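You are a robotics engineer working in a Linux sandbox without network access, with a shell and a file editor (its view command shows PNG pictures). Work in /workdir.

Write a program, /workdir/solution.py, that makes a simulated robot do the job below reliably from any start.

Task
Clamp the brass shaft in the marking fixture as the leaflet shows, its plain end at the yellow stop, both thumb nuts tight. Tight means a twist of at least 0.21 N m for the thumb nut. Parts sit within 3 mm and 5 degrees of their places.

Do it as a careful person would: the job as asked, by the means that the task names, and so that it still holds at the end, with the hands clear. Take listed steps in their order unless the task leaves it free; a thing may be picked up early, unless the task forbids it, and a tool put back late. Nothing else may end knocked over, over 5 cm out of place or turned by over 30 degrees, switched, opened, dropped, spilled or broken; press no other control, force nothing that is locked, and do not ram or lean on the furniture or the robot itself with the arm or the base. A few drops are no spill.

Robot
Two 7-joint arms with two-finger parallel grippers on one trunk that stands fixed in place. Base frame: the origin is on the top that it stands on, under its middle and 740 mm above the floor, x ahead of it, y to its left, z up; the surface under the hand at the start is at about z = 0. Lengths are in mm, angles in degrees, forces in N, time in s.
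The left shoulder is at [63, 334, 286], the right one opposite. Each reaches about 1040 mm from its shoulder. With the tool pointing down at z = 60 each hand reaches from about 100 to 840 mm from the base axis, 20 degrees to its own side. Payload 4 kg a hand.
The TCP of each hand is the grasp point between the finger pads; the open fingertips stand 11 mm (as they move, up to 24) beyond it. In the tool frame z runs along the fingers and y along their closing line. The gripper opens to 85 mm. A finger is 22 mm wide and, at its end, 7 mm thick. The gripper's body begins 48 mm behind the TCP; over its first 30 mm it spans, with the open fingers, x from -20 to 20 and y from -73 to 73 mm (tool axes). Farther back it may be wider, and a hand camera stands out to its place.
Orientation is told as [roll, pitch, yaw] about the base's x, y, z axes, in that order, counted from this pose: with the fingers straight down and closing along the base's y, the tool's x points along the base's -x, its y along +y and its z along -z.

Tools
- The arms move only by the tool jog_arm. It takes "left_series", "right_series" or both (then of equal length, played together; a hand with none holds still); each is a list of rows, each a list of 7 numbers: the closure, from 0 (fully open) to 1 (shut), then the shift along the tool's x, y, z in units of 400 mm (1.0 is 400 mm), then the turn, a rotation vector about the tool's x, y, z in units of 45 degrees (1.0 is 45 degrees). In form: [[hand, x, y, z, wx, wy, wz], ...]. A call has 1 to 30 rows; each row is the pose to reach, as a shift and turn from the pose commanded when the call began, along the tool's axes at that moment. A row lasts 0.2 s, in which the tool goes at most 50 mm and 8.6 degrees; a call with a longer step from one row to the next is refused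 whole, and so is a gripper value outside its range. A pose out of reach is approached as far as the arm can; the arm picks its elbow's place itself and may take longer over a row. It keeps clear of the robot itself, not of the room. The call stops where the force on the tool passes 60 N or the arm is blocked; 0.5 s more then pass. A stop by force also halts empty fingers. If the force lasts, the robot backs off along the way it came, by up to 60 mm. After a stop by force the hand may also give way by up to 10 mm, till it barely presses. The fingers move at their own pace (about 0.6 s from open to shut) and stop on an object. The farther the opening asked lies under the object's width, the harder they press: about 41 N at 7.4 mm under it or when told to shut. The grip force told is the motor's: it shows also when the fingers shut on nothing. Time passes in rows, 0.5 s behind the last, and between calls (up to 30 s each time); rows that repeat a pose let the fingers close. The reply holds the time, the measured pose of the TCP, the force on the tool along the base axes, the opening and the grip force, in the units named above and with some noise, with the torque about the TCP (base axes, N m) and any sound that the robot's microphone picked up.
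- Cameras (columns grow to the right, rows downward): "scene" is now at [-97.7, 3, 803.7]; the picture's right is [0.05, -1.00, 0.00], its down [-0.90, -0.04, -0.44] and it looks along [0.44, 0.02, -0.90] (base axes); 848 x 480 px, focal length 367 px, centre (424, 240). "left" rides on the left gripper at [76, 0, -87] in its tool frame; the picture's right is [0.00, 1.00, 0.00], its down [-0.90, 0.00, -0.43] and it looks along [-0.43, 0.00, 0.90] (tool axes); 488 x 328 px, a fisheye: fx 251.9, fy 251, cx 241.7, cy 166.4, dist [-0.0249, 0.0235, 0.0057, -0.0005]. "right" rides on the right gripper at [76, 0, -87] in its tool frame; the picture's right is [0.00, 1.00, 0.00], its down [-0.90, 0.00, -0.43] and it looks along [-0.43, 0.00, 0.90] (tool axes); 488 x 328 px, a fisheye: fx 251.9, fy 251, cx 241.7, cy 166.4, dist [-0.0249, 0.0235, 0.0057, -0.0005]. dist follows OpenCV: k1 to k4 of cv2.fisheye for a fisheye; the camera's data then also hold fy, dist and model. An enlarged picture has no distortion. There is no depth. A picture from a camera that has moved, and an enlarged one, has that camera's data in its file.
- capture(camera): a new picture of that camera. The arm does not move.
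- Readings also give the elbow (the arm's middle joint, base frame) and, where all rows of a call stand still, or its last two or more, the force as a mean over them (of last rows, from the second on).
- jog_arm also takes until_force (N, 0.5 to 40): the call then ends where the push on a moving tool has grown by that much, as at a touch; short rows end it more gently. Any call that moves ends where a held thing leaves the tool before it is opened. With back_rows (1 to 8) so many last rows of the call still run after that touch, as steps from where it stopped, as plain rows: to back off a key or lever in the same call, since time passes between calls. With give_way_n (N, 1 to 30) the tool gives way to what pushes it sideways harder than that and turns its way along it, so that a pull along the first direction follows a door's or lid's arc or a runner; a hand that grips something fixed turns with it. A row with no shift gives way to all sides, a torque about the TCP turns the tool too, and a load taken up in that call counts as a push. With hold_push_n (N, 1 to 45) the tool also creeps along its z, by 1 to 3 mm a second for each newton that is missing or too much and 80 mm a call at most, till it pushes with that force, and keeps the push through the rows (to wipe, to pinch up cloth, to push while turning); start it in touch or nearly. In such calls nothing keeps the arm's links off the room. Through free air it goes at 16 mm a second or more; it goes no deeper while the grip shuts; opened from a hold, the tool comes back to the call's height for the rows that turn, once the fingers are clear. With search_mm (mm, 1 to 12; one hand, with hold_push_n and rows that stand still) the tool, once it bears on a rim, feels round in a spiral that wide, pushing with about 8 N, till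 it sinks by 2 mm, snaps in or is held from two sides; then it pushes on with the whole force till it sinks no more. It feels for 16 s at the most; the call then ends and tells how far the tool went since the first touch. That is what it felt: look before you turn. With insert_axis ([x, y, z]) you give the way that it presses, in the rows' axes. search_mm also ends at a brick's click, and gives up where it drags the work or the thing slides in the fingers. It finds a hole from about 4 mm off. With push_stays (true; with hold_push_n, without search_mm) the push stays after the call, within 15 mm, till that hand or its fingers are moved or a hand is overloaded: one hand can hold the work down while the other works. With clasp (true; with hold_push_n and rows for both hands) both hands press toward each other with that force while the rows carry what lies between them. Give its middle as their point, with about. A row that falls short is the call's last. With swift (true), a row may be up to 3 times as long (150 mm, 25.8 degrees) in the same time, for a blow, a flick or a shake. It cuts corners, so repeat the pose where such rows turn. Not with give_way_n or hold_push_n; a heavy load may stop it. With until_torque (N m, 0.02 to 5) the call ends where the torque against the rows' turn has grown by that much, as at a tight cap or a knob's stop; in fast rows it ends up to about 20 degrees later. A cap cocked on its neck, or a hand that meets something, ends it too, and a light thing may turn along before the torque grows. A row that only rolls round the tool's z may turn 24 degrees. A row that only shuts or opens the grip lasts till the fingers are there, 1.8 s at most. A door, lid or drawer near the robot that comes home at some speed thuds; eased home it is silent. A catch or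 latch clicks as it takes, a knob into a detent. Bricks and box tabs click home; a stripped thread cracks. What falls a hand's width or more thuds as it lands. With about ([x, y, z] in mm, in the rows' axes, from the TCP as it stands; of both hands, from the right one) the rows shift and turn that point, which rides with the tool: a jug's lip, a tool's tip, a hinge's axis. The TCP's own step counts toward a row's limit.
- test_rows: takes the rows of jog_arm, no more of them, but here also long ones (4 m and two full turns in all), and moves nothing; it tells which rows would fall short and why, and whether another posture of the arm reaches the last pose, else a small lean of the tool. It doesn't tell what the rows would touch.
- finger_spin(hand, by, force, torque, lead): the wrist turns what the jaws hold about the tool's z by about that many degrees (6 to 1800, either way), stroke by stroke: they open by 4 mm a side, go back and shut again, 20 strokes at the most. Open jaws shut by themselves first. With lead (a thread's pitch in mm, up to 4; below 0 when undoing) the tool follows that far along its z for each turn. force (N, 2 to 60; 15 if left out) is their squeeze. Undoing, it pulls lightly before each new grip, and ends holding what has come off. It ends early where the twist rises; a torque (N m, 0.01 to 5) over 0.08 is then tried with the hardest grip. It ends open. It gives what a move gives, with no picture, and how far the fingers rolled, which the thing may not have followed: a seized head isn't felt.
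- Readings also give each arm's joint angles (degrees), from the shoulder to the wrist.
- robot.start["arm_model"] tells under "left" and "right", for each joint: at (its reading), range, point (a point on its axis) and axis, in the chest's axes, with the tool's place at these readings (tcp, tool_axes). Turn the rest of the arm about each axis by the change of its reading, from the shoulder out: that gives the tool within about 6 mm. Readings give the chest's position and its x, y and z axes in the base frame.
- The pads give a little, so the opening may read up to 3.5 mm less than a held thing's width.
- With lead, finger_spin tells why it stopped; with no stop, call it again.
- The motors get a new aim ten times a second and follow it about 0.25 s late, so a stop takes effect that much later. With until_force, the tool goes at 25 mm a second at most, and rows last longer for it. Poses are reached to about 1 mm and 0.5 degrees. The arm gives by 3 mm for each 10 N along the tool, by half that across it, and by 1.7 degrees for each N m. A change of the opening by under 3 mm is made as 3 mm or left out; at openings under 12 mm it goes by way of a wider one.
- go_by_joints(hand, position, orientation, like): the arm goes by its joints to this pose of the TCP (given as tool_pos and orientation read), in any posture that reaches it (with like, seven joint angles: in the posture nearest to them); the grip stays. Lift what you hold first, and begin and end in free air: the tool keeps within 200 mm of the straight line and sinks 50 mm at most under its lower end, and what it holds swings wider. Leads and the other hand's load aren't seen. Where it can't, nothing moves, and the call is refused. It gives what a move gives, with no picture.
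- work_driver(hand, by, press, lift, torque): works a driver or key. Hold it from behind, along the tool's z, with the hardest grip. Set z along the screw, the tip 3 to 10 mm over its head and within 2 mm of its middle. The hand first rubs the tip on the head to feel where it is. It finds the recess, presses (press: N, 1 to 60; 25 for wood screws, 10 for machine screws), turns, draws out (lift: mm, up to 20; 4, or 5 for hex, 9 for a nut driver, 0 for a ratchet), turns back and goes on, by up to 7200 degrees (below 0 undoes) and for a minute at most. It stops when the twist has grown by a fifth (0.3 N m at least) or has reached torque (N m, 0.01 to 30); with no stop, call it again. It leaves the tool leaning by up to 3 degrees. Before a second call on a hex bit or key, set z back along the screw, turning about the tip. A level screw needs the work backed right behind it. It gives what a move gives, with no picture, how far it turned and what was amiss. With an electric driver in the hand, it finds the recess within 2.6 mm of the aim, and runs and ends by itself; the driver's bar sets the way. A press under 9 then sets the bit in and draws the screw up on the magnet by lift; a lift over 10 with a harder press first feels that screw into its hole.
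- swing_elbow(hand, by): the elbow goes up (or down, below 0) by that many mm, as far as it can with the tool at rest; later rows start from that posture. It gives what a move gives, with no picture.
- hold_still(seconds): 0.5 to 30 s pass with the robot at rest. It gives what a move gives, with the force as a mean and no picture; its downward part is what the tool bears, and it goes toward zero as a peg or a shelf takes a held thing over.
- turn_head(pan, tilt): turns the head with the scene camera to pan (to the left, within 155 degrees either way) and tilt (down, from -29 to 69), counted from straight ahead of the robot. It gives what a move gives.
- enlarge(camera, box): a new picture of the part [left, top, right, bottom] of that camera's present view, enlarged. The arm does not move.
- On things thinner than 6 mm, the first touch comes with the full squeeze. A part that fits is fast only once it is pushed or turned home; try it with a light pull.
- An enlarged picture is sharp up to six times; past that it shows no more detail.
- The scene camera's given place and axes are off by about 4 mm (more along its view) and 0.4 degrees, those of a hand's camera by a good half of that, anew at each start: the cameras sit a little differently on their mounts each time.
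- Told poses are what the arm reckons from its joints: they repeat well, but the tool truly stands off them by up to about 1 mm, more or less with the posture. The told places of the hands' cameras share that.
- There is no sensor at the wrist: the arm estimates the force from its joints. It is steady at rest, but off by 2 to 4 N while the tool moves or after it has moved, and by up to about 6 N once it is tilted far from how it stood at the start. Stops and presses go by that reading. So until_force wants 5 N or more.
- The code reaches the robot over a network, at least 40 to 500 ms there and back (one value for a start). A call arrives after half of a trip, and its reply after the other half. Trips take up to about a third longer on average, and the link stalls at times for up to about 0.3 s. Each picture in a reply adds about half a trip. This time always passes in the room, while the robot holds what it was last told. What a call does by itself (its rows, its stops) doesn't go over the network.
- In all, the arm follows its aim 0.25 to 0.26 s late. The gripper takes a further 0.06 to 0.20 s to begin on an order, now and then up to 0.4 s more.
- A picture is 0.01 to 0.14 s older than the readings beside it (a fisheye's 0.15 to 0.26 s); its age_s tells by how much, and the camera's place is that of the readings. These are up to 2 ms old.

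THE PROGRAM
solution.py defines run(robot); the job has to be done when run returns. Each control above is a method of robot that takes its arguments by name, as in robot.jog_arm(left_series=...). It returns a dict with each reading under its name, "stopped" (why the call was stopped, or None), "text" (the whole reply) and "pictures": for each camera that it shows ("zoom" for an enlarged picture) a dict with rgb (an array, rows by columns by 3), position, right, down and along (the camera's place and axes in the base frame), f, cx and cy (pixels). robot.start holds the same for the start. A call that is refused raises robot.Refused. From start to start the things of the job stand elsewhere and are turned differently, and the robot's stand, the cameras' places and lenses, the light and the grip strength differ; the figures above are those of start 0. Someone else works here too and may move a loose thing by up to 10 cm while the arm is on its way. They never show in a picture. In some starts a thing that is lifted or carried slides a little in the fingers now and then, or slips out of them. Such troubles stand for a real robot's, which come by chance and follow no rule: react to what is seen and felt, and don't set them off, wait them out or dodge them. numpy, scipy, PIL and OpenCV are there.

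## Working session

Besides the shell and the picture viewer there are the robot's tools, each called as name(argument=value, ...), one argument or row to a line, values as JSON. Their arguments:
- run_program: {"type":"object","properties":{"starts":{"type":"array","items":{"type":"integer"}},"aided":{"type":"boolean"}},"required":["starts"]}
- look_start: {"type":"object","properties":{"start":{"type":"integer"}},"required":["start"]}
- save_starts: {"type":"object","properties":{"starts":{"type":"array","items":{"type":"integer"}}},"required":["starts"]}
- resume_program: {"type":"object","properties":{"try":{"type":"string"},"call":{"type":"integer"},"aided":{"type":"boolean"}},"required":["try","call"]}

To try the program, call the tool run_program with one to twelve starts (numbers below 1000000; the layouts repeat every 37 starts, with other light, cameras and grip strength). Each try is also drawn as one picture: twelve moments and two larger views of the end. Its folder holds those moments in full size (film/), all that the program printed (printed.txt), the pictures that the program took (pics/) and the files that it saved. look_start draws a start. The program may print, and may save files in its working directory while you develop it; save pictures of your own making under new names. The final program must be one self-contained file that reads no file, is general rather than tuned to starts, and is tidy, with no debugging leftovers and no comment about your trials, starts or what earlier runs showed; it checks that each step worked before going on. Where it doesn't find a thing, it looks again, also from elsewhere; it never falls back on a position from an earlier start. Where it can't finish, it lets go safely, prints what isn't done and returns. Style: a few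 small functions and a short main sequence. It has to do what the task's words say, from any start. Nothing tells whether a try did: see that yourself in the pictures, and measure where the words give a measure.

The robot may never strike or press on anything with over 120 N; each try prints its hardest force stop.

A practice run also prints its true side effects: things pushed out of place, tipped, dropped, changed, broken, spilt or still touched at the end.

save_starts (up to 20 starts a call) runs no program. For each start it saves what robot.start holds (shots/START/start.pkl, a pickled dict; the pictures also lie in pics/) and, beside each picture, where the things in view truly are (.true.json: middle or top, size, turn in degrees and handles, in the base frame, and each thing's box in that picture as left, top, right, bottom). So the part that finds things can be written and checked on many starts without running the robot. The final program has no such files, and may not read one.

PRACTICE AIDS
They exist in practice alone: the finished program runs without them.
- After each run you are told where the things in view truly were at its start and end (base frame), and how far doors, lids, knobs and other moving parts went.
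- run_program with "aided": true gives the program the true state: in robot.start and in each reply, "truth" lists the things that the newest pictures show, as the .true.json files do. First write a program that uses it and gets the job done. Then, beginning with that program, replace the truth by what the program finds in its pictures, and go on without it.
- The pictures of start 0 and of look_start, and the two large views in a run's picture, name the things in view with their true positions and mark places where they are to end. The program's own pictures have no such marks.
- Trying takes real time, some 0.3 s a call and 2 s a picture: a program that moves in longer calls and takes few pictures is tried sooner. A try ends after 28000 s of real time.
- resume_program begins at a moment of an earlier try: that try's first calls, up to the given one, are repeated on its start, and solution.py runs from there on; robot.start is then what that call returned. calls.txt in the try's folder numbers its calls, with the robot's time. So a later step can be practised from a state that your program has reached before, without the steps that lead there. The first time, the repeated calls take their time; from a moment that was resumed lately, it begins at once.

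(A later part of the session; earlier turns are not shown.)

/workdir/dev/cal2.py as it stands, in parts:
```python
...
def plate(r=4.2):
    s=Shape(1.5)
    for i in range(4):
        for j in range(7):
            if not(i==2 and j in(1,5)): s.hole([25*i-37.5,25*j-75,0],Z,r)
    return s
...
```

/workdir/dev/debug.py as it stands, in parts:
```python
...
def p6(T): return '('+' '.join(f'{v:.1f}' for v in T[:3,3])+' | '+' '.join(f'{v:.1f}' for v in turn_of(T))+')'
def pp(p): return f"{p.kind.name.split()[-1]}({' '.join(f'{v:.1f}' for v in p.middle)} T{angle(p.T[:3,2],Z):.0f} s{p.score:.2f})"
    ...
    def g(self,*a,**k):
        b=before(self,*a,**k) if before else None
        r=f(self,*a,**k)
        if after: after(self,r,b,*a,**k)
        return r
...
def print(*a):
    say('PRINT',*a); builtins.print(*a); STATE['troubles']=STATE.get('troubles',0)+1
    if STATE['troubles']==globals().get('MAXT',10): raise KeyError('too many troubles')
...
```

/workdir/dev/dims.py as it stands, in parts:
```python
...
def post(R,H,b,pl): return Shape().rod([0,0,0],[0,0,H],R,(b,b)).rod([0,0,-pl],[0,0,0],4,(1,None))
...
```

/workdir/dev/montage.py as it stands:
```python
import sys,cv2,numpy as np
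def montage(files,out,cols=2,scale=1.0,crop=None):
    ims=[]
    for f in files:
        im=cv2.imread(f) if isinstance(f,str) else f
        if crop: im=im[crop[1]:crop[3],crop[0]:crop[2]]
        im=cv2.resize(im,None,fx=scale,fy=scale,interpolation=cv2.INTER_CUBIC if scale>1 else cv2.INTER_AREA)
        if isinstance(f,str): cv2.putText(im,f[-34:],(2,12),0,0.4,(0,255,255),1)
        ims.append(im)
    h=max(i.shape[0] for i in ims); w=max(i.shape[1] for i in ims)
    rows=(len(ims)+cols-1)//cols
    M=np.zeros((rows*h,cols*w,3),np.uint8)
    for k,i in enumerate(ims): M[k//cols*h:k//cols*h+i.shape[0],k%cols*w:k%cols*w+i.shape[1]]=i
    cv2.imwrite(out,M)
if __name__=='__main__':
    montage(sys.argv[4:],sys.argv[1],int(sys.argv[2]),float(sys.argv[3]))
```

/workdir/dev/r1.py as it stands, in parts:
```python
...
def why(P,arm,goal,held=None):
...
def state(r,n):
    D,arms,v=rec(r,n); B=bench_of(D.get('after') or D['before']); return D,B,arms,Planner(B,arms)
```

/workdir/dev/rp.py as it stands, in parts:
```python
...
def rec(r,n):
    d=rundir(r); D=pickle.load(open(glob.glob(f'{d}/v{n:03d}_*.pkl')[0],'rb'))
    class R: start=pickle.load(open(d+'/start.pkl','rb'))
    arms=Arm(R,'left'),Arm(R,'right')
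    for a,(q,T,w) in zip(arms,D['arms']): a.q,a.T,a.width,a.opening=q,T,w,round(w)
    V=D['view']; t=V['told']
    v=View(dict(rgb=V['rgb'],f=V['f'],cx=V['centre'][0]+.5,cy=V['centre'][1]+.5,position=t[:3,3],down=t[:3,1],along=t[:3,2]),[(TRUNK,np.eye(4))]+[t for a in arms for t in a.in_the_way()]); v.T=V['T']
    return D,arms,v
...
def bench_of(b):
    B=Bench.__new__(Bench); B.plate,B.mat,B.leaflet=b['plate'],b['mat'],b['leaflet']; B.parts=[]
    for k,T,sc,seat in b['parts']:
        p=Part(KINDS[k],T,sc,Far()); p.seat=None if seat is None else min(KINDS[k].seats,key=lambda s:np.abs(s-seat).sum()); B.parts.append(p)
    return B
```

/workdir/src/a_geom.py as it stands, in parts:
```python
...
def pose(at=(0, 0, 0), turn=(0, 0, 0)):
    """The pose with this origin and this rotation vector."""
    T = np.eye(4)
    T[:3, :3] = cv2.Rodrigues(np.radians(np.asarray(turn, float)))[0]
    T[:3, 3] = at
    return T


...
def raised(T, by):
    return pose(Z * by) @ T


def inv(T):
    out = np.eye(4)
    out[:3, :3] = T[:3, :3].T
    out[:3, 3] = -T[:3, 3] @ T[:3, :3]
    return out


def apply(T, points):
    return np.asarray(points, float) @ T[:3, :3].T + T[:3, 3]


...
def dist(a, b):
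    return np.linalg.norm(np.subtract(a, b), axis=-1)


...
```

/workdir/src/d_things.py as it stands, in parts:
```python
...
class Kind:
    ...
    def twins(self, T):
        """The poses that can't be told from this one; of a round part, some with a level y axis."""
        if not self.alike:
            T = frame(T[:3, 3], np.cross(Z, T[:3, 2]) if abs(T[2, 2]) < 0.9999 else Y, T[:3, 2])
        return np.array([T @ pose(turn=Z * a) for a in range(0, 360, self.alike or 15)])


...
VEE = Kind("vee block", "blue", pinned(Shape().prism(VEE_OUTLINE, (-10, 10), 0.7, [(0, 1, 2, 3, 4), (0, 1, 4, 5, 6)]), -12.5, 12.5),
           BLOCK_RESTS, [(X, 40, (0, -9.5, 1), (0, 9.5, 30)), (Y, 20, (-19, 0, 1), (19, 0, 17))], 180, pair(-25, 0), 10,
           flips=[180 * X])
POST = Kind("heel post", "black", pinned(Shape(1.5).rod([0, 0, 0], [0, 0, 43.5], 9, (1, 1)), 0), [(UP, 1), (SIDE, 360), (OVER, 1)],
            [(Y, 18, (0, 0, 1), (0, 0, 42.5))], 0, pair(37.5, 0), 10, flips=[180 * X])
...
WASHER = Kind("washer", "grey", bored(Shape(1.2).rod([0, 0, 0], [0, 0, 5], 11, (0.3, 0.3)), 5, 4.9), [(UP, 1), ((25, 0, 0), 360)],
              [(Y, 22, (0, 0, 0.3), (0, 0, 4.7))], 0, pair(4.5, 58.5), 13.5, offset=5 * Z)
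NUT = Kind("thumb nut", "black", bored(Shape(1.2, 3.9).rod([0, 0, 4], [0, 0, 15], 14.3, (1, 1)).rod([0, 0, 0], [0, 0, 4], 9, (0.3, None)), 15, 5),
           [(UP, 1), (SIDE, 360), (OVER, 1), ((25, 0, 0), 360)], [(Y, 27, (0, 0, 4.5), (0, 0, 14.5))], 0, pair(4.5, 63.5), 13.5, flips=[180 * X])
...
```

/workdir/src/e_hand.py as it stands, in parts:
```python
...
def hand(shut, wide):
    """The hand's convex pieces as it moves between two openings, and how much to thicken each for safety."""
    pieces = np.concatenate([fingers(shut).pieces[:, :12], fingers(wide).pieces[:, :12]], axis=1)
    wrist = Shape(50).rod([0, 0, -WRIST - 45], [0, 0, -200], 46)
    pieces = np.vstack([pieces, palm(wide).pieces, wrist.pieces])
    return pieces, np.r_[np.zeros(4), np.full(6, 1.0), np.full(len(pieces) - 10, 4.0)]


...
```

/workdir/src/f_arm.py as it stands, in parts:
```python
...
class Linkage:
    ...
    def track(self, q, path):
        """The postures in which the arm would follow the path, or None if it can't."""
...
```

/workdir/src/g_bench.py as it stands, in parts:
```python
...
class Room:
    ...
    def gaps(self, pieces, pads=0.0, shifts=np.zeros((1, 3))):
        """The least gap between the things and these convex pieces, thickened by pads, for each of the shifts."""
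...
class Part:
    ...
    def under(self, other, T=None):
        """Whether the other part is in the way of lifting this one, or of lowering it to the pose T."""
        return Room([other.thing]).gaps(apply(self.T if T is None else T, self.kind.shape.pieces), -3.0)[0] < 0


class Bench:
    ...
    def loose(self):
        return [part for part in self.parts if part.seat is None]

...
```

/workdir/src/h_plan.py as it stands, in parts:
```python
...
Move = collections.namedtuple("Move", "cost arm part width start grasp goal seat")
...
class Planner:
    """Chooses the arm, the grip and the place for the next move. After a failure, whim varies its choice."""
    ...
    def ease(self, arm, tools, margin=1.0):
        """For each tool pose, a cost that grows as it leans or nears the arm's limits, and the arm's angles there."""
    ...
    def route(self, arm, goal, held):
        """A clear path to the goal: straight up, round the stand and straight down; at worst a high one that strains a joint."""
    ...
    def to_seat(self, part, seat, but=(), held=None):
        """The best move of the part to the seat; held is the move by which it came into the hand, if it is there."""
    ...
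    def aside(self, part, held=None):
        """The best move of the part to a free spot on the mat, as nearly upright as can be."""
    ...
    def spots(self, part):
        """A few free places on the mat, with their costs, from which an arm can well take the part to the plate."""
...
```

View /tmp/a.png

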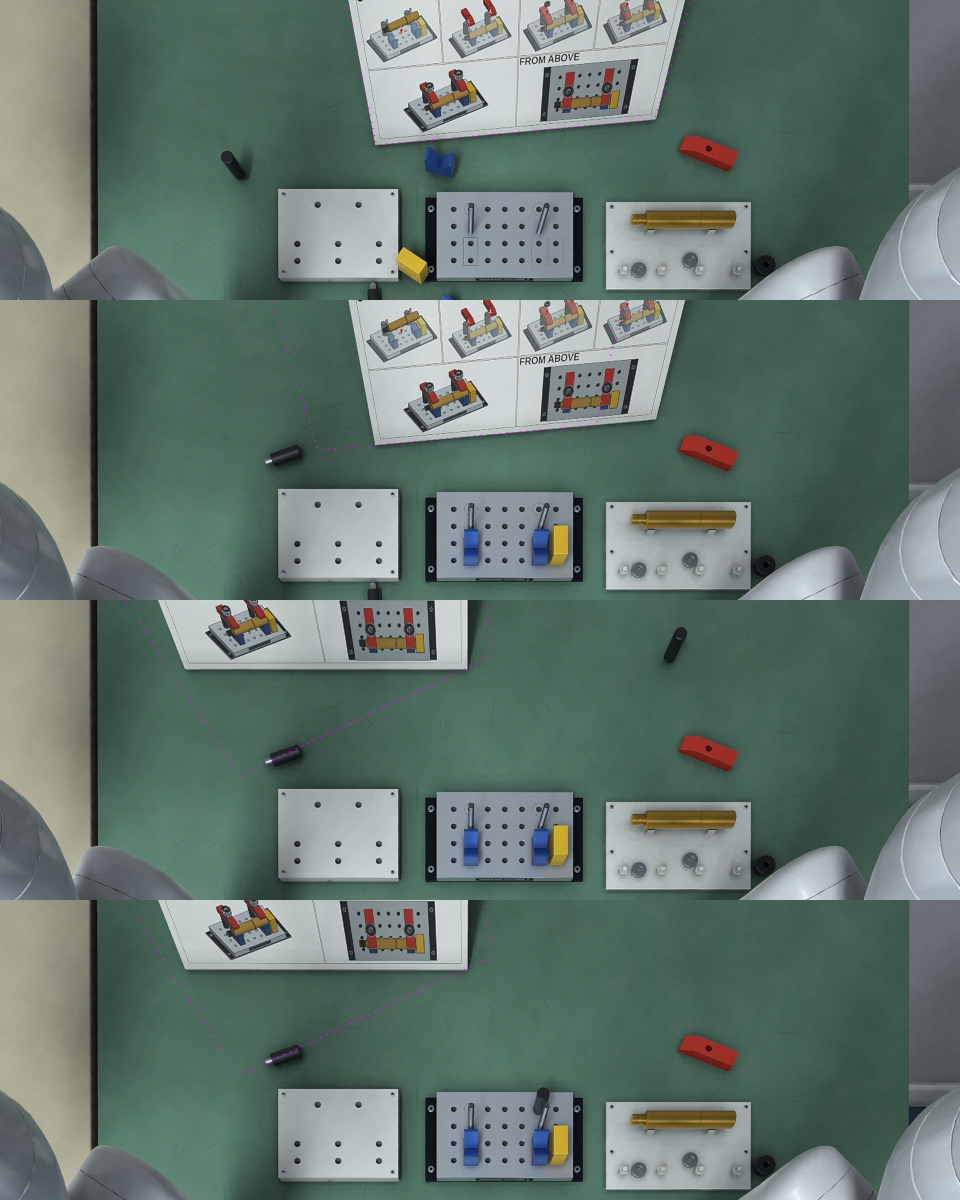

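```bash
cd /workdir; dev/py - <<'E'
from r1 import *
D,arms,v=rec('027_start5',36); B=bench_of(D['before']); P=Planner(B,arms); arm=arms[0]; arm.opening=10
part=min(B.loose(),key=lambda p:dist(p.middle,apply(D['T'],POST.shape.middle))+1000*(p.kind is not POST)); part.T=D['T']
held=Move(0,arm,part,18,None,inv(part.T)@arm.T,None,POST.seats[0])
m=P.to_seat(part,POST.seats[0],held=held); goal=raised(m.goal@m.grasp,44); print(p6(goal),m.cost)
why(P,arm,goal,m)
path=P.route(arm,goal,m); print(len(path)); post=arm.track(arm.q,path)
for i,T in enumerate(path[::3]): print(p6(T), post[3*i] if post else '')
print(arm.range)
E
grep -B8 -A3 'did not arrive' runs/027_start2/log.txt | cut -c1-230
```

```text
(294.8 -85.8 110.7 | 105.9 -105.7 35.7) 3.0041632775652007
[ 269. -131.   73.   38.   36.  -46.] [327. -44. 111. -27. -26. -46.] [ -35.   -49.3 -154.4  139.6   40.8   34.7   13.7] (array([  9.1,  41.8, -49.7, 127. , -39.8,  -6.6,  87.7]), np.float64(4.251523582154235))
0 0 gap -36.6 8 19 [98. 80. 90.] track True  [(4, 286, -2), (5, 270, -13), (6, 257, -22), (7, 245, -1)]
0 210 gap -22.7 7 19 [ 99.  96. 210.] track True  [(4, 269, -2), (5, 252, -4)]
0 330 gap 7.9 3 19 [116. 137. 330.] track True  []
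1 0 gap -23.3 19 30 [235. -22.  99.] track False (6, 31, array([ -67. ,  -30.7, -164.1,  144. ,   36.2,   30.3,   44.4])) None
1 210 gap 17.3 3 30 [137. 167. 210.] track True  []
1 330 gap 20.0 0 30 [129. 139. 330.] track True  []
2 0 gap -80.8 12 28 [-25.   1.  73.] track True  [(9, 293, -7), (10, 261, -41), (11, 234, -58), (12, 213, -49)]
2 210 gap -79.1 11 28 [-62.  13. 210.] track True  [(10, 242, -10), (11, 215, -11), (12, 194, -3)]
2 330 gap -74.2 11 28 [-62.  13. 330.] track True  []
3 0 gap -60.7 13 28 [24. 63. 73.] track True  [(12, 275, -2)]
3 210 gap -55.2 12 28 [ -7.  69. 210.] track True  []
3 330 gap -39.8 12 28 [ -7.  69. 330.] track True  []
31
(128.9 139.1 109.4 | -2.7 127.4 1.6) [ -35.1  -41.2 -154.5  139.8   40.    41.9   17.7]
(128.9 139.1 219.7 | -2.7 127.4 1.6) [ -32.8  -18.7 -153.9  135.    37.5   66.6   30.1]
(128.9 139.1 330.0 | -2.7 127.4 1.6) [ -29.4   -3.  -154.3  123.9   38.    91.    40.3]
(115.7 136.7 330.0 | -21.2 141.1 7.2) [ -36.2    0.3 -148.2  114.9   28.4   91.1   44.8]
(100.9 110.4 330.0 | -43.1 152.0 8.5) [ -43.     1.  -141.5  107.6   17.8   88.3   46.9]
(101.2 61.5 330.0 | -67.9 158.9 4.3) [ -50.3    0.2 -134.   102.9    6.1   82.    48.9]
(130.5 0.5 330.0 | 88.0 -149.7 5.8) [ -58.8   -2.1 -126.3  101.4   -7.7   72.8   53.5]
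(196.0 -55.2 330.0 | 98.7 -127.5 19.6) [ -70.2   -6.  -119.9  103.1  -26.1   62.6   63.9]
(294.8 -85.8 330.0 | 105.9 -105.7 35.7) [ -87.1  -11.4 -118.5  107.3  -51.3   55.6   82.2]
(294.8 -85.8 220.3 | 105.9 -105.7 35.7) [ -97.8  -22.2 -126.   119.8  -73.1   50.7  108.5]
(294.8 -85.8 110.7 | 105.9 -105.7 35.7) [-106.6  -37.6 -134.   127.2  -97.3   53.7  135.1]
[[-175.  175.]
 [-126.  126.]
 [-175.  175.]
 [   2.  145.]
 [-175.  175.]
 [-117.  117.]
 [-175.  175.]]
[979s c430] touch left 3.0 moved [ 0.6 -0.6 -9.7] dF [ 0.8  0.  -0.3]
[1043s c431] finger_spin stopped: None | fingers rolled: 950.0 strokes: 6 [258.9, -4.7, 114.7] [162.6, -557.3, 329.7]
[1115s c432] finger_spin stopped: None | fingers rolled: 900.0 strokes: 6 [258.9, -4.9, 113.3] [162.6, -557.3, 329.7]
[1154s c433] finger_spin stopped: the twist at the wrist rose to the torque asked for | fingers rolled: 321.0 strokes: 4 [258.6, -5.0, 112.1] [162.6, -557.3, 329.7]
[1159s c437] v078_spot  lack []
[1159s c437] confirm nut(259.5 -7.0 90.2 T0 s0.00) SEATED  TRUE[-0.5  2.  -2.2]T0
[1159s c437] FILL thumb nut
[1159s c437] plan nut(205.2 173.8 27.4 T33 s0.88) seat right w27 c3.1 L33/0 TRUE[  53.8 -178.8   60.6]T0
[1187s c443] PRINT Trying again: the right arm did not arrive (None).
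[1193s c447] plan nut(205.2 173.8 27.4 T33 s0.88) seat right w27 c3.8 L33/0 TRUE[  53.8 -178.8   60.6]T0
[1196s c450] v079_spot  lack []
[1196s c450] plan nut(142.9 -307.2 8.7 T180 s0.74) ASIDE right w27 c1.3 L53/38 TRUE[-1.9  0.2 -0.7]T180
[1208s c455] v080_spot nut(141.0 -303.4 8.7 T180 s0.85) lack []
[1208s c455] plan nut(141.0 -303.4 8.7 T180 s0.85) ASIDE right w27 c0.3 L53/38 TRUE[ 0.  -3.6 -0.7]T180
[1212s c456] PRINT Trying again: the right arm did not arrive (None).
[1228s c463] go_by_joints stopped: None |  [161.1, 558.5, 329.4] [160.5, -558.5, 329.4]
[1230s c471] v081_spot nut(143.5 -309.6 8.7 T180 s0.96) lack []
[1239s c473] v082_spot  lack []
```

```bash
cd /workdir; grep -l test_rows runs/*/calls.txt | head; grep -l test_rows -r old dev --include=*.py | head; grep -h -c 'did not arrive (None)' runs/02[4-7]*/log.txt | paste -sd' '; dev/lg 027_start2 'c437. FILL|c437 FILL' 60 220 | tail -n +8
```

```text
runs/005_start3/calls.txt
runs/009_start27/calls.txt
dev/exp1.py
0 0 0 0 0 0 3 0 0 0 0 0 0 0 0 2 0 0 0 2
c455 plan nut(141.0 -303.4 8.7 T180 s0.85) ASIDE right w27 c0.3 L53/38 TRUE[ 0. -3.6 -0.7]T180
c456 PRINT Trying again: the right arm did not arrive (None).
c463 go_by_joints stopped: None | [161.1, 558.5, 329.4] [160.5, -558.5, 329.4]
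c471 v081_spot nut(143.5 -309.6 8.7 T180 s0.96)
c473 v082_spot 
c475 v083_spot 
c479 v084_spot nut(143.2 -306.4 8.7 T180 s0.78)
c479 plan nut(143.2 -306.4 8.7 T180 s0.78) ASIDE right w27 c1.6 L45/45 TRUE[-2.2 -0.6 -0.7]T180
c483 v085_spot nut(143.0 -306.6 8.7 T180 s0.79)
c483 plan nut(143.0 -306.6 8.7 T180 s0.79) ASIDE right w27 c0.7 L45/45 TRUE[-2. -0.4 -0.7]T180
c486 v086_spot nut(145.0 -306.4 8.7 T180 s0.77)
c486 plan nut(145.0 -306.4 8.7 T180 s0.77) ASIDE right w27 c0.6 L45/45 TRUE[-4. -0.6 -0.7]T180
c489 touch left -0.4 moved [ 0. 0. -6.4] dF [ 0.9 -0.8 -0.3]
c490 grip 43 -> 19 w 27.3 moved [-0.1 0. 0.2] dF [-0.2 0.2 0. ]
c493 v087_hold slip (-0.8 -1.1 2.8 | 0 0 0.1) a1.06 w27.3 nut(142.2 -305.5 52.7 T180 s0.77) ASIDE right w27 c0.6 L45/45 TRUE[-2.2 -0.5 0.3]T180
c493 took w 27.3
c497 v088_hold slip (-0.2 0.4 -1.3 | -0.1 0 0) a0.99 w27.3 nut(399.1 -179.4 46.7 T90 s0.77) ASIDE right w27 c0.6 L45/45 TRUE[ 0.9 -0.6 -2.7]T90
c499 touch left 4.0 moved [ 0. -0.2 -13.9] dF [1.5 1.4 1.1]
c503 v089_spot nut(403.7 -175.8 15.2 T90 s0.83)
c503 confirm nut(403.4 -176.3 15.2 T90 s0.55) loose (0.1 -5.0 1.1 | -0.3 0 0) TRUE[ 0.6 -0.7 -1.2]T90
c503 plan nut(403.7 -175.8 15.2 T90 s0.83) ASIDE right w27 c-1.1 L45/45 TRUE[ 0.3 -1.2 -1.2]T90
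c506 v090_spot nut(405.4 -177.1 15.2 T90 s0.79)
c506 plan nut(405.4 -177.1 15.2 T90 s0.79) ASIDE right w27 c-1.5 L45/45 TRUE[-1.4 0.1 -1.2]T90
c509 v091_spot nut(406.4 -177.3 15.1 T90 s0.70) nut(316.4 -86.0 14.2 T25 s0.61)
c509 plan nut(316.4 -86.0 14.2 T25 s0.61) seat right w27 c2.9 L25/0 TRUE[-57.4 81. 73.8]T0
c513 v092_spot nut(403.3 -173.6 15.2 T90 s0.87)
c513 plan nut(403.3 -173.6 15.2 T90 s0.87) ASIDE right w27 c-0.6 L45/45 TRUE[ 0.7 -3.4 -1.2]T90
c516 v093_spot nut(405.6 -177.1 15.2 T90 s0.77)
c516 plan nut(405.6 -177.1 15.2 T90 s0.77) ASIDE right w27 c-1.6 L45/45 TRUE[-1.6 0.1 -1.2]T90
c519 v094_spot nut(406.9 -177.7 15.1 T90 s0.71) nut(301.5 -87.1 14.1 T25 s0.66)
c519 plan nut(301.5 -87.1 14.1 T25 s0.66) seat right w27 c3.5 L25/0 TRUE[-42.5 82.1 73.9]T0
c523 v095_spot nut(400.5 -169.5 18.9 T90 s0.84)
c523 PRINT Trying again: no way was found to bring the thumb nut to its place.
c529 go_by_joints stopped: None | [161.1, 558.5, 329.4] [161.7, -557.5, 331.6]
c537 v096_spot nut(408.6 -179.1 15.1 T90 s0.97)
c539 v097_spot 
c541 v098_spot 
c545 v099_spot nut(404.7 -175.8 15.2 T90 s0.87)
c545 plan nut(404.7 -175.8 15.2 T90 s0.87) ASIDE right w27 c-0.4 L37/53 TRUE[-0.7 -1.2 -1.2]T90
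c550 v100_spot nut(404.9 -176.9 15.2 T90 s0.81)
c550 plan nut(404.9 -176.9 15.2 T90 s0.81) ASIDE right w27 c-0.9 L37/53 TRUE[-0.9 -0.1 -1.2]T90
c553 v101_spot nut(405.6 -176.9 15.2 T90 s0.73)
c553 plan nut(405.6 -176.9 15.2 T90 s0.73) ASIDE right w27 c-0.9 L37/53 TRUE[-1.6 -0.1 -1.2]T90
c559 touch left -0.3 moved [ 0.1 -0.5 -6.5] dF [ 0.5 -0.2 1. ]
c560 grip 43 -> 19 w 28.0 moved [0. 0.1 0.1] dF [-0.6 -0.1 -1.1]
c563 v102_hold slip (1.0 -0.2 0.2 | 0 0 0) a0.62 w28.0 nut(405.8 -176.7 59.3 T90 s0.73) ASIDE right w27 c-0.9 L37/53 TRUE[-1.8 0.7 -0.3]T90
c563 took w 28.0
c567 v103_hold slip (0.0 -0.9 0.4 | 0 0 0) a0.75 w28.0 nut(540.3 -199.6 38.6 T0 s0.73) ASIDE right w27 c-0.9 L37/53 TRUE[ 0.7 -0.4 -1.6]T0
c569 touch left 4.0 moved [ -0.1 0.1 -14.1] dF [0.5 1.5 1.8]
c573 v104_spot nut(540.2 -199.9 8.7 T0 s0.71)
c573 confirm nut(540.2 -199.9 8.7 T0 s0.71) loose (-0.2 0 0 | 0 0 1.1) TRUE[ 0.8 -1.1 -0.7]T0
c573 plan nut(540.2 -199.9 8.7 T0 s0.71) seat right w27 c1.6 L0/0 TRUE[ 0.8 -1.1 -0.7]T0
c578 v105_spot nut(541.0 -199.8 8.7 T0 s0.72)
c578 plan nut(541.0 -199.8 8.7 T0 s0.72) seat right w27 c1.0 L0/0 TRUE[ 0. -1.2 -0.7]T0
```

```bash
cd /workdir; for s in 14 29 24; do echo == $s; grep -B4 -A2 PRINT runs/027_start$s/log.txt | grep -v ' settle ' | sed -E 's/plate \(0.0 0.0 0.0 \| 0.0 0.0 0.0\) //; s/ lack \[\]//; s/^\[([0-9]+)s c([0-9]+)\]/c\2/; s/-0\.0/0/g; s/ 0\.0/ 0/g; s/  +/ /g' | cut -c1-210; done
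```

```text
== 14
c323 grip 38 -> 14 w 22.0 moved [-0.1 -0.1 0. ] dF [-1.6 -0.5 -0.3]
c326 v058_hold slip (0.4 -0.1 -0.6 | 0 0 0.3) a0.94 w22.0 strap(119.9 -159.1 52.4 T0 s0.94) seat left w22 c2.4 L0/0 TRUE[-1.9 -1.9 -0.4]T0
c326 took w 22.0
c327 jog_arm stopped: stopped in row 5 (left hand): the held thing left the tool; the commanded pose is now the measured one | [165.8, -163.4, 129.0] [162.6, -558.4, 329.2]
c327 PRINT Trying again: the left arm did not arrive (stopped in row 5 (left hand): the held thing left the tool; the commanded pose is now the measured one).
c335 PRINT Trying again: it found no way there; nothing moved.
c346 v059_spot strap(129.4 -177.2 7.4 T0 s0.98)
c348 v060_spot 
--
c399 grip 32 -> 14 w 21.6 moved [0.4 0.2 0.5] dF [0.4 1.1 2.1]
c402 v071_hold slip (1.4 -0.2 -3.4 | -0.2 0.1 0.1) a1.10 w21.6 washer(253.6 -381.2 59.8 T0 s1.06) seat right w22 c3.7 L15/15 TRUE[0.4 0.2 0.2]T1
c402 took w 21.6
c405 v072_hold slip (-0.3 -0.4 0 | -0.1 0 0.1) a1.01 w21.6 plate (-0.1 0.1 -0.1 | 0 0 0) washer(308.7 -254.5 131.1 T0 s1.06) seat right w22 c3.7 L15/15 TRUE[ 0.3 -0.5 0.9]T1
c405 PRINT Trying again: the washer has shifted too far in the fingers.
c411 touch left 22.1 moved [ 0.1 -0.3 -45.5] dF [0.6 1. 0.4]
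c415 go_by_joints stopped: None | [161.8, 558.4, 329.4] [161.8, -558.5, 329.5]
--
c434 v077_spot nut(200.1 -526.3 7.4 T0 s0.92) nut(291.6 -606.5 7.4 T0 s0.77) lack ['washer']
c438 v078_spot lack ['washer']
c441 go_by_joints stopped: None | [161.8, 558.4, 329.4] [161.7, -557.2, 330.0]
c445 v079_spot lack ['washer']
c448 PRINT Trying again: it found no way there; nothing moved.
c459 v080_spot washer(250.4 -414.4 8.3 T0 s0.83) washer(258.5 -381.8 8.3 T0 s0.79)
c461 v081_spot 
--
c620 finger_spin stopped: None | fingers rolled: 910.0 strokes: 6 [308.9, -154.6, 111.2] [160.8, -558.8, 330.4]
c621 finger_spin stopped: the twist at the wrist rose to the torque asked for | fingers rolled: 244.0 strokes: 4 [309.4, -155.8, 110.8] [160.8, -558.8, 330.4]
c625 v114_spot 
c625 confirm nut(310.3 -154.4 90.1 T0 s0.00) SEATED TRUE[-1.3 -0.6 -2.1]T0
c625 PRINT The shaft is clamped and both thumb nuts are tight.
c629 end real 1982
== 29
c456 plan nut(456.2 102.0 15.3 T90 s0.83) ASIDE left w27 c-0.6 L45/45 TRUE[ 0.8 1. -1.3]T90
c462 v085_spot nut(458.1 102.2 15.3 T90 s0.80) nut(310.2 -65.0 28.0 T23 s0.70) nut(366.1 -61.7 29.7 T24 s0.68)
c462 plan nut(366.1 -61.7 29.7 T24 s0.68) seat right w27 c2.6 L24/0 TRUE[ 90.9 164.7 -15.7]T90
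c468 v086_spot 
c468 PRINT Trying again: the thumb nut could not be made out.
c481 v087_spot nut(457.7 102.5 15.3 T90 s0.96) nut(326.3 -250.6 33.3 T90 s0.38) lack ['thumb nut']
c483 v088_spot lack ['thumb nut']
--
c552 plan nut(311.4 -65.2 28.0 T24 s0.73) seat right w27 c2.3 L24/0 TRUE[145.6 168.2 -14. ]T90
c555 v102_spot 
c555 plan nut(458.2 102.2 15.3 T90 s0.83) ASIDE left w27 c1.5 L45/45 TRUE[-1.2 0.8 -1.3]T90
c561 v103_spot nut(458.1 102.1 15.3 T90 s0.79) nut(324.1 -65.2 28.0 T24 s0.71) nut(343.2 -65.1 28.1 T24 s0.69)
c561 PRINT Trying again: the thumb nut could not be made out.
c565 plan nut(458.1 102.1 15.3 T90 s0.79) ASIDE left w27 c0.9 L30/60 TRUE[-1.1 0.9 -1.3]T90
c568 v104_spot nut(458.0 101.7 15.3 T90 s0.87) nut(304.4 -73.3 28.7 T27 s0.74) nut(333.3 -73.5 28.6 T26 s0.74)
--
c685 finger_spin stopped: None | fingers rolled: 900.0 strokes: 6 [309.0, -155.5, 113.2] [160.5, -559.0, 329.6]
c686 finger_spin stopped: the twist at the wrist rose to the torque asked for | fingers rolled: 373.0 strokes: 5 [308.8, -155.8, 113.0] [160.5, -559.0, 329.6]
c690 v125_spot 
c690 confirm nut(308.2 -155.2 91.1 T0 s0.00) SEATED TRUE[ 0.8 0.2 -3.1]T0
c690 PRINT The shaft is clamped and both thumb nuts are tight.
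c693 go_by_joints stopped: None | [161.2, 557.4, 330.7] [160.5, -559.0, 329.6]
c694 end real 2236
== 24
c222 grip 34 -> 10 w 17.6 moved [ 0. 0. -0.2] dF [0. 0.1 0.1]
c225 v039_hold slip (-4.7 1.2 -1.1 | 0.5 -11.1 0.1) a0.57 w17.6 post(347.2 215.5 73.9 T11 s0.97) seat right w18 c2.9 L11/11 TRUE[ 5.8 1.5 -32.9]T0
c225 took w 17.6
c229 v040_hold slip (-0.1 1.2 -2.9 | 0 0 0) a0.34 w17.6 post(294.5 -205.5 82.4 T0 s0.97) seat right w18 c2.9 L11/11 TRUE[-12.5 0.5 -34.4]T11
c229 PRINT Trying again: the heel post is not in the fingers as it was taken.
c235 touch left 59.7 moved [ 0.4 -0.4 -13.2] dF [-0.5 -0.3 1.6]
c240 go_by_joints stopped: None | [161.6, 558.2, 329.1] [160.8, -558.8, 330.2]
--
c269 touch left 0 moved [ 0.4 0.2 -5.9] dF [ 0.6 -0.2 -0.5]
c270 grip 34 -> 10 w 17.6 moved [ 0. -0.2 0. ] dF [ 0. -0.3 0.6]
c273 v047_hold slip (-0.1 -1.0 -1.1 | -0.1 0 0.1) a0.32 w9.4 post(396.6 -137.9 74.1 T0 s0.90) seat right w18 c3.5 L37/38 TRUE[ -7.6 6.9 -65.1]T90
c273 PRINT Trying again: the heel post is not in the fingers as it was taken.
c275 jog_arm stopped: stopped in row 1 (right hand): the held thing left the tool; the commanded pose is now the measured one | [161.6, 558.2, 329.1] [392.2, -132.0, 89.2]
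c280 go_by_joints stopped: None | [161.6, 558.2, 329.1] [161.8, -558.7, 329.5]
--
c541 FILL washer
c541 plan nut(127.1 -417.2 11.6 T0 s0.76) ASIDE right w27 c4.0 L30/30 TRUE[-6.1 -0.8 -3.6]T0
c545 go_by_joints stopped: None | [161.8, 558.0, 330.5] [161.4, -559.7, 329.3]
c549 v099_spot nut(121.1 -418.6 9.2 T0 s0.76) washer(218.0 -264.0 27.2 T30 s0.66) washer(203.2 -273.5 27.2 T32 s0.63)
c549 PRINT Trying again: no way was found to bring the washer to its place.
c553 PRINT Trying again: no way was found to bring the washer to its place.
c566 v100_spot washer(194.3 -406.2 10.2 T0 s0.67)
c568 v101_spot 
--
c677 touch left -0.3 moved [-0.8 0.1 -5.5] dF [-0.1 -0.3 0.2]
c678 grip 43 -> 19 w 27.3 moved [0.2 0.2 0.2] dF [0. 0.2 0.2]
c679 jog_arm stopped: stopped in row 4 (right hand): the held thing left the tool; the commanded pose is now the measured one | [162.8, 558.4, 331.1] [102.4, -119.0, 76.4]
c679 PRINT Trying again: the right arm did not arrive (stopped in row 4 (right hand): the held thing left the tool; the commanded pose is now the measured one).
c685 go_by_joints stopped: None | [162.8, 558.4, 331.1] [160.6, -558.9, 330.2]
c693 v123_spot nut(119.1 -112.2 9.8 T0 s0.89)
--
c719 touch left 0 moved [ 0.2 -0.2 -5.5] dF [-1. 0.4 0.3]
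c720 grip 43 -> 19 w 27.7 moved [0. 0. 0.2] dF [ 0.1 -0.1 0.6]
c721 jog_arm stopped: stopped in row 4 (left hand): the held thing left the tool; the commanded pose is now the measured one | [120.0, -113.5, 74.9] [161.2, -558.1, 329.8]
c721 PRINT Trying again: the left arm did not arrive (stopped in row 4 (left hand): the held thing left the tool; the commanded pose is now the measured one).
c727 go_by_joints stopped: None | [159.7, 559.1, 328.9] [161.2, -558.1, 329.8]
c735 v129_spot nut(67.6 -130.9 9.8 T180 s0.97) lack ['thumb nut']
--
c776 grip 43 -> 19 w 25.4 moved [ 0.3 -0.2 0.8] dF [0.1 0.1 3.1]
c779 v138_hold slip (-0.6 1.2 2.7 | -0.2 0 0.3) a1.09 w25.0 nut(71.3 -131.7 51.6 T180 s0.92) ASIDE right w27 c1.2 L38/52 TRUE[-2.3 -0.3 -0.6]T178
c779 took w 25.0
c780 jog_arm stopped: stopped in row 15 (right hand): the held thing left the tool; the commanded pose is now the measured one | heard: thud [160.0, 559.0, 329.0] [395.1, 46.3, 119.7]
c780 PRINT Trying again: the right arm did not arrive (stopped in row 15 (right hand): the held thing left the tool; the commanded pose is now the measured one).
c786 go_by_joints stopped: None | [160.0, 559.0, 328.9] [160.9, -557.2, 330.7]
c794 v139_spot nut(368.3 152.4 16.0 T90 s0.75)
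--
c932 finger_spin stopped: None | fingers rolled: 900.0 strokes: 6 [258.7, -105.4, 112.2] [160.7, -558.2, 330.3]
c933 finger_spin stopped: the twist at the wrist rose to the torque asked for | fingers rolled: 399.0 strokes: 5 [258.6, -105.0, 111.0] [160.7, -558.2, 330.3]
c937 v166_spot 
c937 confirm nut(257.5 -106.3 90.9 T0 s0.00) SEATED TRUE[ 1.5 1.3 -2.9]T0
c937 PRINT The shaft is clamped and both thumb nuts are tight.
c939 go_by_joints stopped: None | [161.4, 558.0, 329.9] [160.7, -558.1, 330.3]
c940 end real 2766
```

```bash
cd /workdir; grep -n -B3 -A6 test_rows dev/exp1.py | head -40; grep -i -E 'short|posture|lean|reach' runs/005_start3/printed.txt runs/009_start27/printed.txt | head -10 | cut -c1-400; grep -n -A3 -B3 test_rows runs/009_start27/solution.py | head -40; ls runs/009_start27 runs/005_start3
```

```text
13-        r=robot.turn_head(pan=pan,tilt=tilt); print(r['clock'],list(r['pictures']))
14-        if not r['pictures']: robot.capture(camera='scene')
15-    def test(a,path,tag):
16:        r=robot.test_rows(**{a.side+'_series':a.rows(path)}); print(tag,r['text'][:230])
17-    joints(R,down([250,-200,200],-90),[30,0,0,110,0,70,0])
18-    robot.enlarge(camera='right',box=[0,0,488,328])
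19-    R.jog(line(R.aim,down([250,-100,150],0)@pose(turn=[0,45,0])));  robot.capture(camera='right')
20-    R.jog(line(R.aim,down([250,-200,200],-90)))
21-    # approach the trunk
22-    test(R,[down([200,0,200],-90),down([200,0,40],-90)]+[down([x,0,40],-90) for x in range(170,40,-10)],'trunk knuckle first')
runs/005_start3/printed.txt:{'stopped': None, 'text': 'every row is in reach', 'every row is in reach': '', 'pictures': {}}
runs/005_start3/printed.txt:{'stopped': None, 'text': 'right hand would fall short: row 1, 2 (row 1: joint 6, 7 at its end (1 is at the shoulder); short by 1.0 mm and 90.0 degrees; another posture of the arm reaches the last pose)', 'right hand would fall short': 'row 1, 2 (row 1: joint 6, 7 at its end (1 is at the shoulder); short by 1.0 mm and 90.0 degrees; another posture of the arm reaches the
runs/005_start3/printed.txt:{'stopped': None, 'text': 'every row is in reach', 'every row is in reach': '', 'pictures': {}}
runs/009_start27/printed.txt:trunk knuckle first right hand would fall short: row 10, 11, 12, 13, 14, 15 (row 10: the arm would meet the robot's body; short by 9.0 mm and 0.0 degrees; no clear posture reaches the last pose from here)
runs/009_start27/printed.txt:trunk side right hand would fall short: row 14, 15 (row 14: the arm would meet the robot's body; short by 5.0 mm and 0.0 degrees; no clear posture reaches the last pose from here; it does with the tool turned by [-11.0, 11.0, 0.0] degrees ab
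runs/009_start27/printed.txt:trunk camera first right hand would fall short: row 13, 14, 15 (row 13: the arm would meet the robot's body; short by 4.0 mm and 0.0 degrees; no clear posture reaches the last pose from here; it does with the tool turned by [-11.0, 11.0, 0.0] degree
runs/009_start27/printed.txt:own base, camera out right hand would fall short: row 12, 13, 14 (row 12: the arm would meet the robot's body; short by 4.0 mm and 0.0 degrees; no clear posture reaches the last pose from here)
runs/009_start27/printed.txt:own base, camera side right hand would fall short: row 7, 8, 9, 10, 11, 12, 13, 14 (row 7: the arm would meet the robot's body; short by 4.0 mm and 0.0 degrees; no clear posture reaches the last pose from here)
runs/009_start27/printed.txt:other base right hand would fall short: row 9, 10, 11, 12, 13, 14 (row 9: the arm would meet the other arm; short by 8.0 mm and 0.0 degrees; no clear posture reaches the last pose from here)
402-        r=robot.turn_head(pan=pan,tilt=tilt); print(r['clock'],list(r['pictures']))
403-        if not r['pictures']: robot.capture(camera='scene')
404-    def test(a,path,tag):
405:        r=robot.test_rows(**{a.side+'_series':a.rows(path)}); print(tag,r['text'][:230])
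406-    joints(R,down([250,-200,200],-90),[30,0,0,110,0,70,0])
407-    robot.enlarge(camera='right',box=[0,0,488,328])
408-    R.jog(line(R.aim,down([250,-100,150],0)@pose(turn=[0,45,0])));  robot.capture(camera='right')
runs/005_start3:
calls.txt
film
film.png
pics
printed.txt
solution.py

runs/009_start27:
calls.txt
film
film.png
pics
printed.txt
solution.py
```

```bash
cd /workdir; dev/py - <<'E'
from r1 import *
D,arms,v=rec('027_start14',72); B=bench_of(D['before']); P=Planner(B,arms); arm=arms[1]; arm.opening=14
print([pp(p) for p in B.loose()])
part=min(B.loose(),key=lambda p:dist(p.middle,apply(D['T'],WASHER.shape.middle))+1000*(p.kind is not WASHER)); part.T=D['T']
held=Move(0,arm,part,22,None,inv(part.T)@arm.T,None,WASHER.seats[0])
print(p6(arm.T),p6(held.grasp),arm.q)
print(P.to_seat(part,WASHER.seats[0],held=held),P.aside(part,held))
goal=B.plate@pose(WASHER.offset)@WASHER.seats[0]
print([(pp(o),part.under(o,goal)) for o in B.parts if o is not part and part.under(o,goal)])
room=P.room([part]); G=WASHER.twins(goal)
e,q=P.ease(arm,G@held.grasp,0.5); pieces,pads=hand(22,28)
print(e,[round(room.gaps(apply(g@held.grasp,pieces),pads)[0],1) for g in G])
print(P.spots(part))
E
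dev/py dev/montage.py /tmp/a.png 4 0.7 runs/027_start14/v07[012]*.jpg runs/027_start24/v099*.jpg runs/027_start29/v085*.jpg runs/027_start29/v103*.jpg runs/027_start2/v091*.jpg  runs/027_start2/v077*.jpg
```

```text
['washer(253.6 -381.2 59.8 T0 s1.06)', 'nut(200.8 -526.9 7.5 T0 s0.93)', 'nut(292.7 -606.6 7.5 T0 s0.92)', 'washer(250.7 -418.7 8.4 T0 s0.90)']
(306.6 -255.2 145.9 | -178.3 -0.3 23.6) (2.1 0.7 17.3 | -0.3 164.9 -0.4) [ 11.7  18.5  -1.  121.4  -3.9  55.   -9.9]
None None
[]
[inf inf inf inf inf 1.  0.5 0.4 0.4 0.4 0.3 0.3 0.3 0.3 0.3 0.3 0.3 0.4 0.4 0.4 0.5 0.8 inf inf] [np.float32(-0.8), np.float32(-3.1), np.float32(-3.9), np.float32(-4.1), np.float32(-4.1), np.float32(-4.1), np.float32(-4.1), np.float32(-4.1), np.float32(-4.1), np.float32(-4.1), np.float32(-3.9), np.float32(-2.5), np.float32(-0.8), np.float32(-3.1), np.float32(-3.9), np.float32(-4.1), np.float32(-4.1), np.float32(-4.1), np.float32(-4.1), np.float32(-4.1), np.float32(-4.1), np.float32(-4.1), np.float32(-3.9), np.float32(-2.5)]
[(array([ 160, -220,    0]), np.float64(0.3459609675439129)), (array([160, -80,   0]), np.float64(0.454788141888336)), (array([460,  80,   0]), np.float64(0.714170732809705)), (array([340, 220,   0]), np.float64(0.9195006737004537))]
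```

View /tmp/a.png

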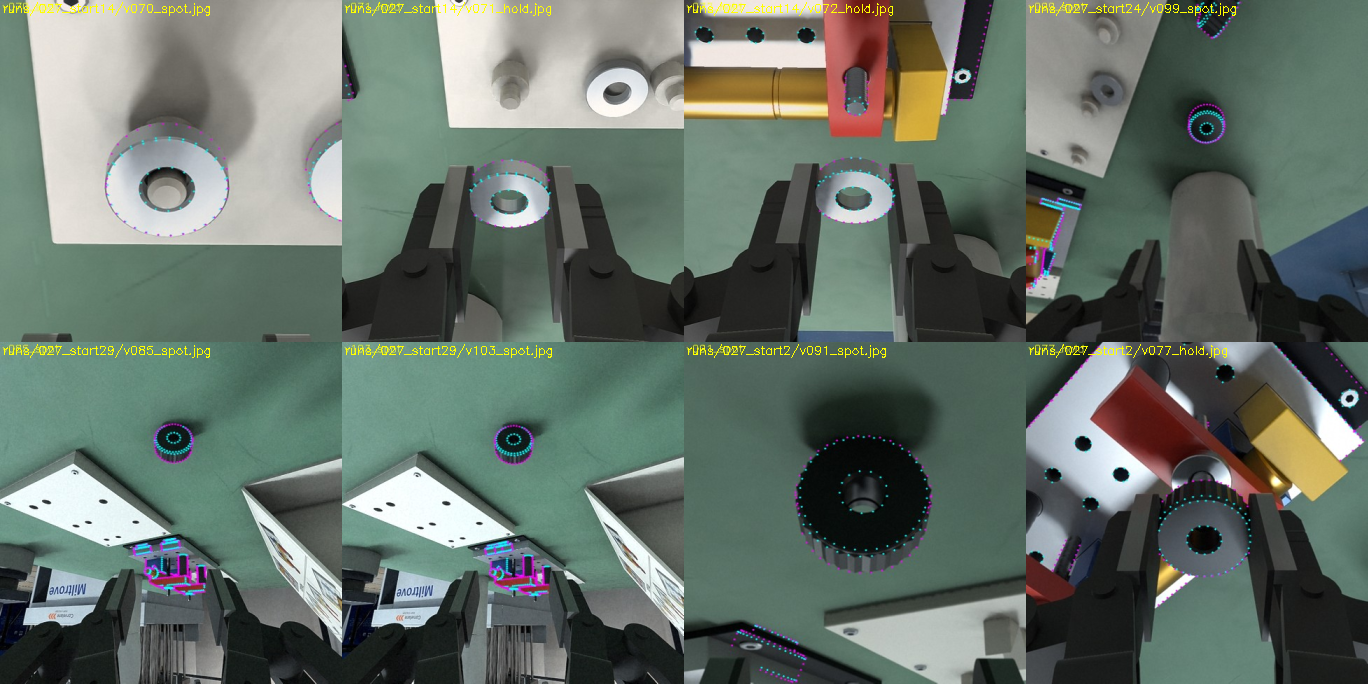

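```bash
cd /workdir; dev/py - <<'E'
from r1 import *
for n in (9,10,11,13):
    D,arms,v=rec('027_start25',n); print(n,v.T[:3,3].round(),[pp(p) for p in bench_of(D['before']).parts if p.kind in (VEE,WASHER,NUT)],'\n  ->',[pp(p) for p in bench_of(D['after']).parts if p.kind in (VEE,WASHER,NUT)])
D,B,arms,P=state('027_start24',98); print([pp(p) for p in B.loose()])
for p in B.loose():
    if p.kind is WASHER: m=P.to_seat(p,WASHER.seats[1]); print(pp(p),m and m.cost)
E
dev/lg 027_start24 'c541 FILL' 32 200; dev/py dev/montage.py /tmp/a.png 3 0.9 runs/027_start25/v01[013]*.jpg
```

```text
9 [450.  48. 372.] ['block(198.7 165.5 20.8 T0 s0.93)', 'block(415.7 -364.3 20.8 T0 s0.90)', 'nut(159.2 -403.3 8.1 T0 s0.78)', 'nut(180.3 -571.7 8.1 T0 s0.73)', 'washer(338.9 -262.1 25.5 T26 s0.61)', 'washer(278.1 -384.4 9.1 T0 s0.58)'] 
  -> ['block(198.7 165.5 20.8 T0 s0.93)', 'block(415.7 -364.3 20.8 T0 s0.90)', 'nut(159.2 -403.3 8.1 T0 s0.78)', 'nut(180.3 -571.7 8.1 T0 s0.73)', 'washer(338.9 -262.1 25.5 T26 s0.61)', 'washer(278.1 -384.4 9.1 T0 s0.58)']
10 [212. 157. 341.] ['block(198.7 165.5 20.8 T0 s0.93)', 'block(415.7 -364.3 20.8 T0 s0.90)', 'nut(159.2 -403.3 8.1 T0 s0.78)', 'nut(180.3 -571.7 8.1 T0 s0.73)', 'washer(338.9 -262.1 25.5 T26 s0.61)', 'washer(278.1 -384.4 9.1 T0 s0.58)'] 
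  -> ['block(415.7 -364.3 20.8 T0 s0.90)', 'nut(159.2 -403.3 8.1 T0 s0.78)', 'nut(180.3 -571.7 8.1 T0 s0.73)', 'washer(338.9 -262.1 25.5 T26 s0.61)', 'washer(278.1 -384.4 9.1 T0 s0.58)']
11 [ 557. -207.  341.] ['block(415.7 -364.3 20.8 T0 s0.90)', 'nut(159.2 -403.3 8.1 T0 s0.78)', 'nut(180.3 -571.7 8.1 T0 s0.73)', 'washer(338.9 -262.1 25.5 T26 s0.61)', 'washer(278.1 -384.4 9.1 T0 s0.58)'] 
  -> ['block(415.7 -364.3 20.8 T0 s0.90)', 'washer(279.9 -383.4 9.0 T0 s0.86)', 'nut(180.3 -571.7 8.1 T0 s0.73)', 'washer(338.9 -262.1 25.5 T26 s0.61)', 'nut(157.5 -404.2 8.1 T180 s0.55)']
13 [ 311. -169.  342.] ['nut(160.4 -403.0 8.2 T0 s0.96)', 'block(415.7 -364.3 20.8 T0 s0.90)', 'washer(279.9 -383.4 9.0 T0 s0.86)', 'nut(180.3 -571.7 8.1 T0 s0.73)', 'washer(338.9 -262.1 25.5 T26 s0.61)'] 
  -> ['nut(160.4 -403.0 8.2 T0 s0.96)', 'block(415.7 -364.3 20.8 T0 s0.90)', 'nut(180.3 -571.7 8.1 T0 s0.73)', 'washer(279.2 -382.9 9.1 T0 s0.68)']
['washer(193.7 -406.7 8.6 T0 s0.82)', 'nut(127.1 -417.2 11.6 T0 s0.76)', 'nut(156.4 -486.2 14.1 T90 s0.75)']
washer(193.7 -406.7 8.6 T0 s0.82) None
c541 FILL washer
c541 plan nut(127.1 -417.2 11.6 T0 s0.76) ASIDE right w27 c4.0 L30/30 TRUE[-6.1 -0.8 -3.6]T0
c545 go_by_joints stopped: None | [161.8, 558.0, 330.5] [161.4, -559.7, 329.3]
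c549 v099_spot nut(121.1 -418.6 9.2 T0 s0.76) washer(218.0 -264.0 27.2 T30 s0.66) washer(203.2 -273.5 27.2 T32 s0.63)
c549 PRINT Trying again: no way was found to bring the washer to its place.
c553 PRINT Trying again: no way was found to bring the washer to its place.
c566 v100_spot washer(194.3 -406.2 10.2 T0 s0.67)
c568 v101_spot 
c570 v102_spot nut(120.6 -418.0 9.2 T0 s0.76)
c573 v103_spot nut(122.9 -418.7 9.3 T0 s0.91) washer(197.9 -406.2 10.1 T0 s0.67)
c573 plan washer(197.9 -406.2 10.1 T0 s0.67) seat left w22 c7.7 L30/30 TRUE[-0.9 1.2 -1.1]T0
c580 v104_spot nut(120.1 -419.0 13.8 T0 s0.74) nut(154.4 -487.4 15.6 T90 s0.73) washer(193.8 -406.6 10.2 T0 s0.43) lack ['washer']
c580 plan washer(193.8 -406.6 10.2 T0 s0.43) seat left w22 c7.0 L30/30 TRUE[ 3.2 1.6 -1.2]T0
c584 v105_spot washer(193.8 -406.2 10.2 T0 s0.86)
c584 plan washer(193.8 -406.2 10.2 T0 s0.86) seat left w22 c6.7 L30/30 TRUE[ 3.2 1.2 -1.2]T0
c590 touch left 2.2 moved [-0.5 -0.1 -7.8] dF [ 0.9 -0.2 0.2]
c591 grip 28 -> 14 w 21.4 moved [-0.5 -0.1 0.4] dF [-0.8 2.4 2.7]
c594 v106_hold slip (0.1 2.0 0.4 | 0 0 0) a0.87 w21.4 washer(191.2 -405.3 52.3 T0 s0.86) seat left w22 c2.6 L30/30 TRUE[ 2.8 1.3 -1.3]T0
c594 took w 21.4
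c597 v107_hold slip (0.9 -0.4 -0.8 | 0 0 0) a0.97 w21.4 plate (-0.4 0.5 0.4 | 0 0 0.1) washer(256.1 -107.2 136.0 T0 s0.86) seat left w22 c2.6 L30/30 TRUE[ 2.9 1.2 -2. ]T0
c600 v108_hold slip (-0.5 0 -0.3 | 0.1 0 0) a0.96 w21.4 plate (0.1 0.2 0.4 | 0 0 0) washer(257.1 -105.3 103.5 T0 s0.86) seat left w22 c2.6 L30/30 TRUE[ 2.9 1.3 -2.5]T0
c603 touch left 1.0 moved [ 0. 0. -17.6] dF [-0.4 -0.5 -0.1]
c607 v109_spot washer(257.2 -106.0 81.3 T0 s1.04)
c607 confirm washer(256.9 -106.1 81.2 T0 s1.04) loose (-0.3 0 -5.2 | 0 0 -75.9) TRUE[ 2.1 1.1 -3.2]T0
c607 FILL thumb nut
c607 plan nut(154.4 -487.4 15.6 T90 s0.73) ASIDE right w27 c3.2 L23/23 TRUE[ 2.6 1.4 -1.6]T90
c610 go_by_joints stopped: None | [162.8, 558.4, 331.1] [161.7, -557.5, 330.5]
c614 v110_spot nut(155.0 -487.3 16.2 T90 s0.81) nut(126.2 -421.6 13.8 T0 s0.76)
c614 plan nut(155.0 -487.3 16.2 T90 s0.81) ASIDE right w27 c-0.9 L37/53 TRUE[ 2. 1.3 -2.2]T90
c617 v111_spot nut(160.8 -487.6 16.2 T90 s0.80)
c617 plan nut(160.8 -487.6 16.2 T90 s0.80) ASIDE right w27 c2.4 L22/23 TRUE[-3.8 1.6 -2.2]T90
c620 v112_spot nut(159.6 -487.7 16.2 T90 s0.86)
c620 plan nut(159.6 -487.7 16.2 T90 s0.86) ASIDE right w27 c2.0 L22/23 TRUE[-2.6 1.7 -2.2]T90
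```

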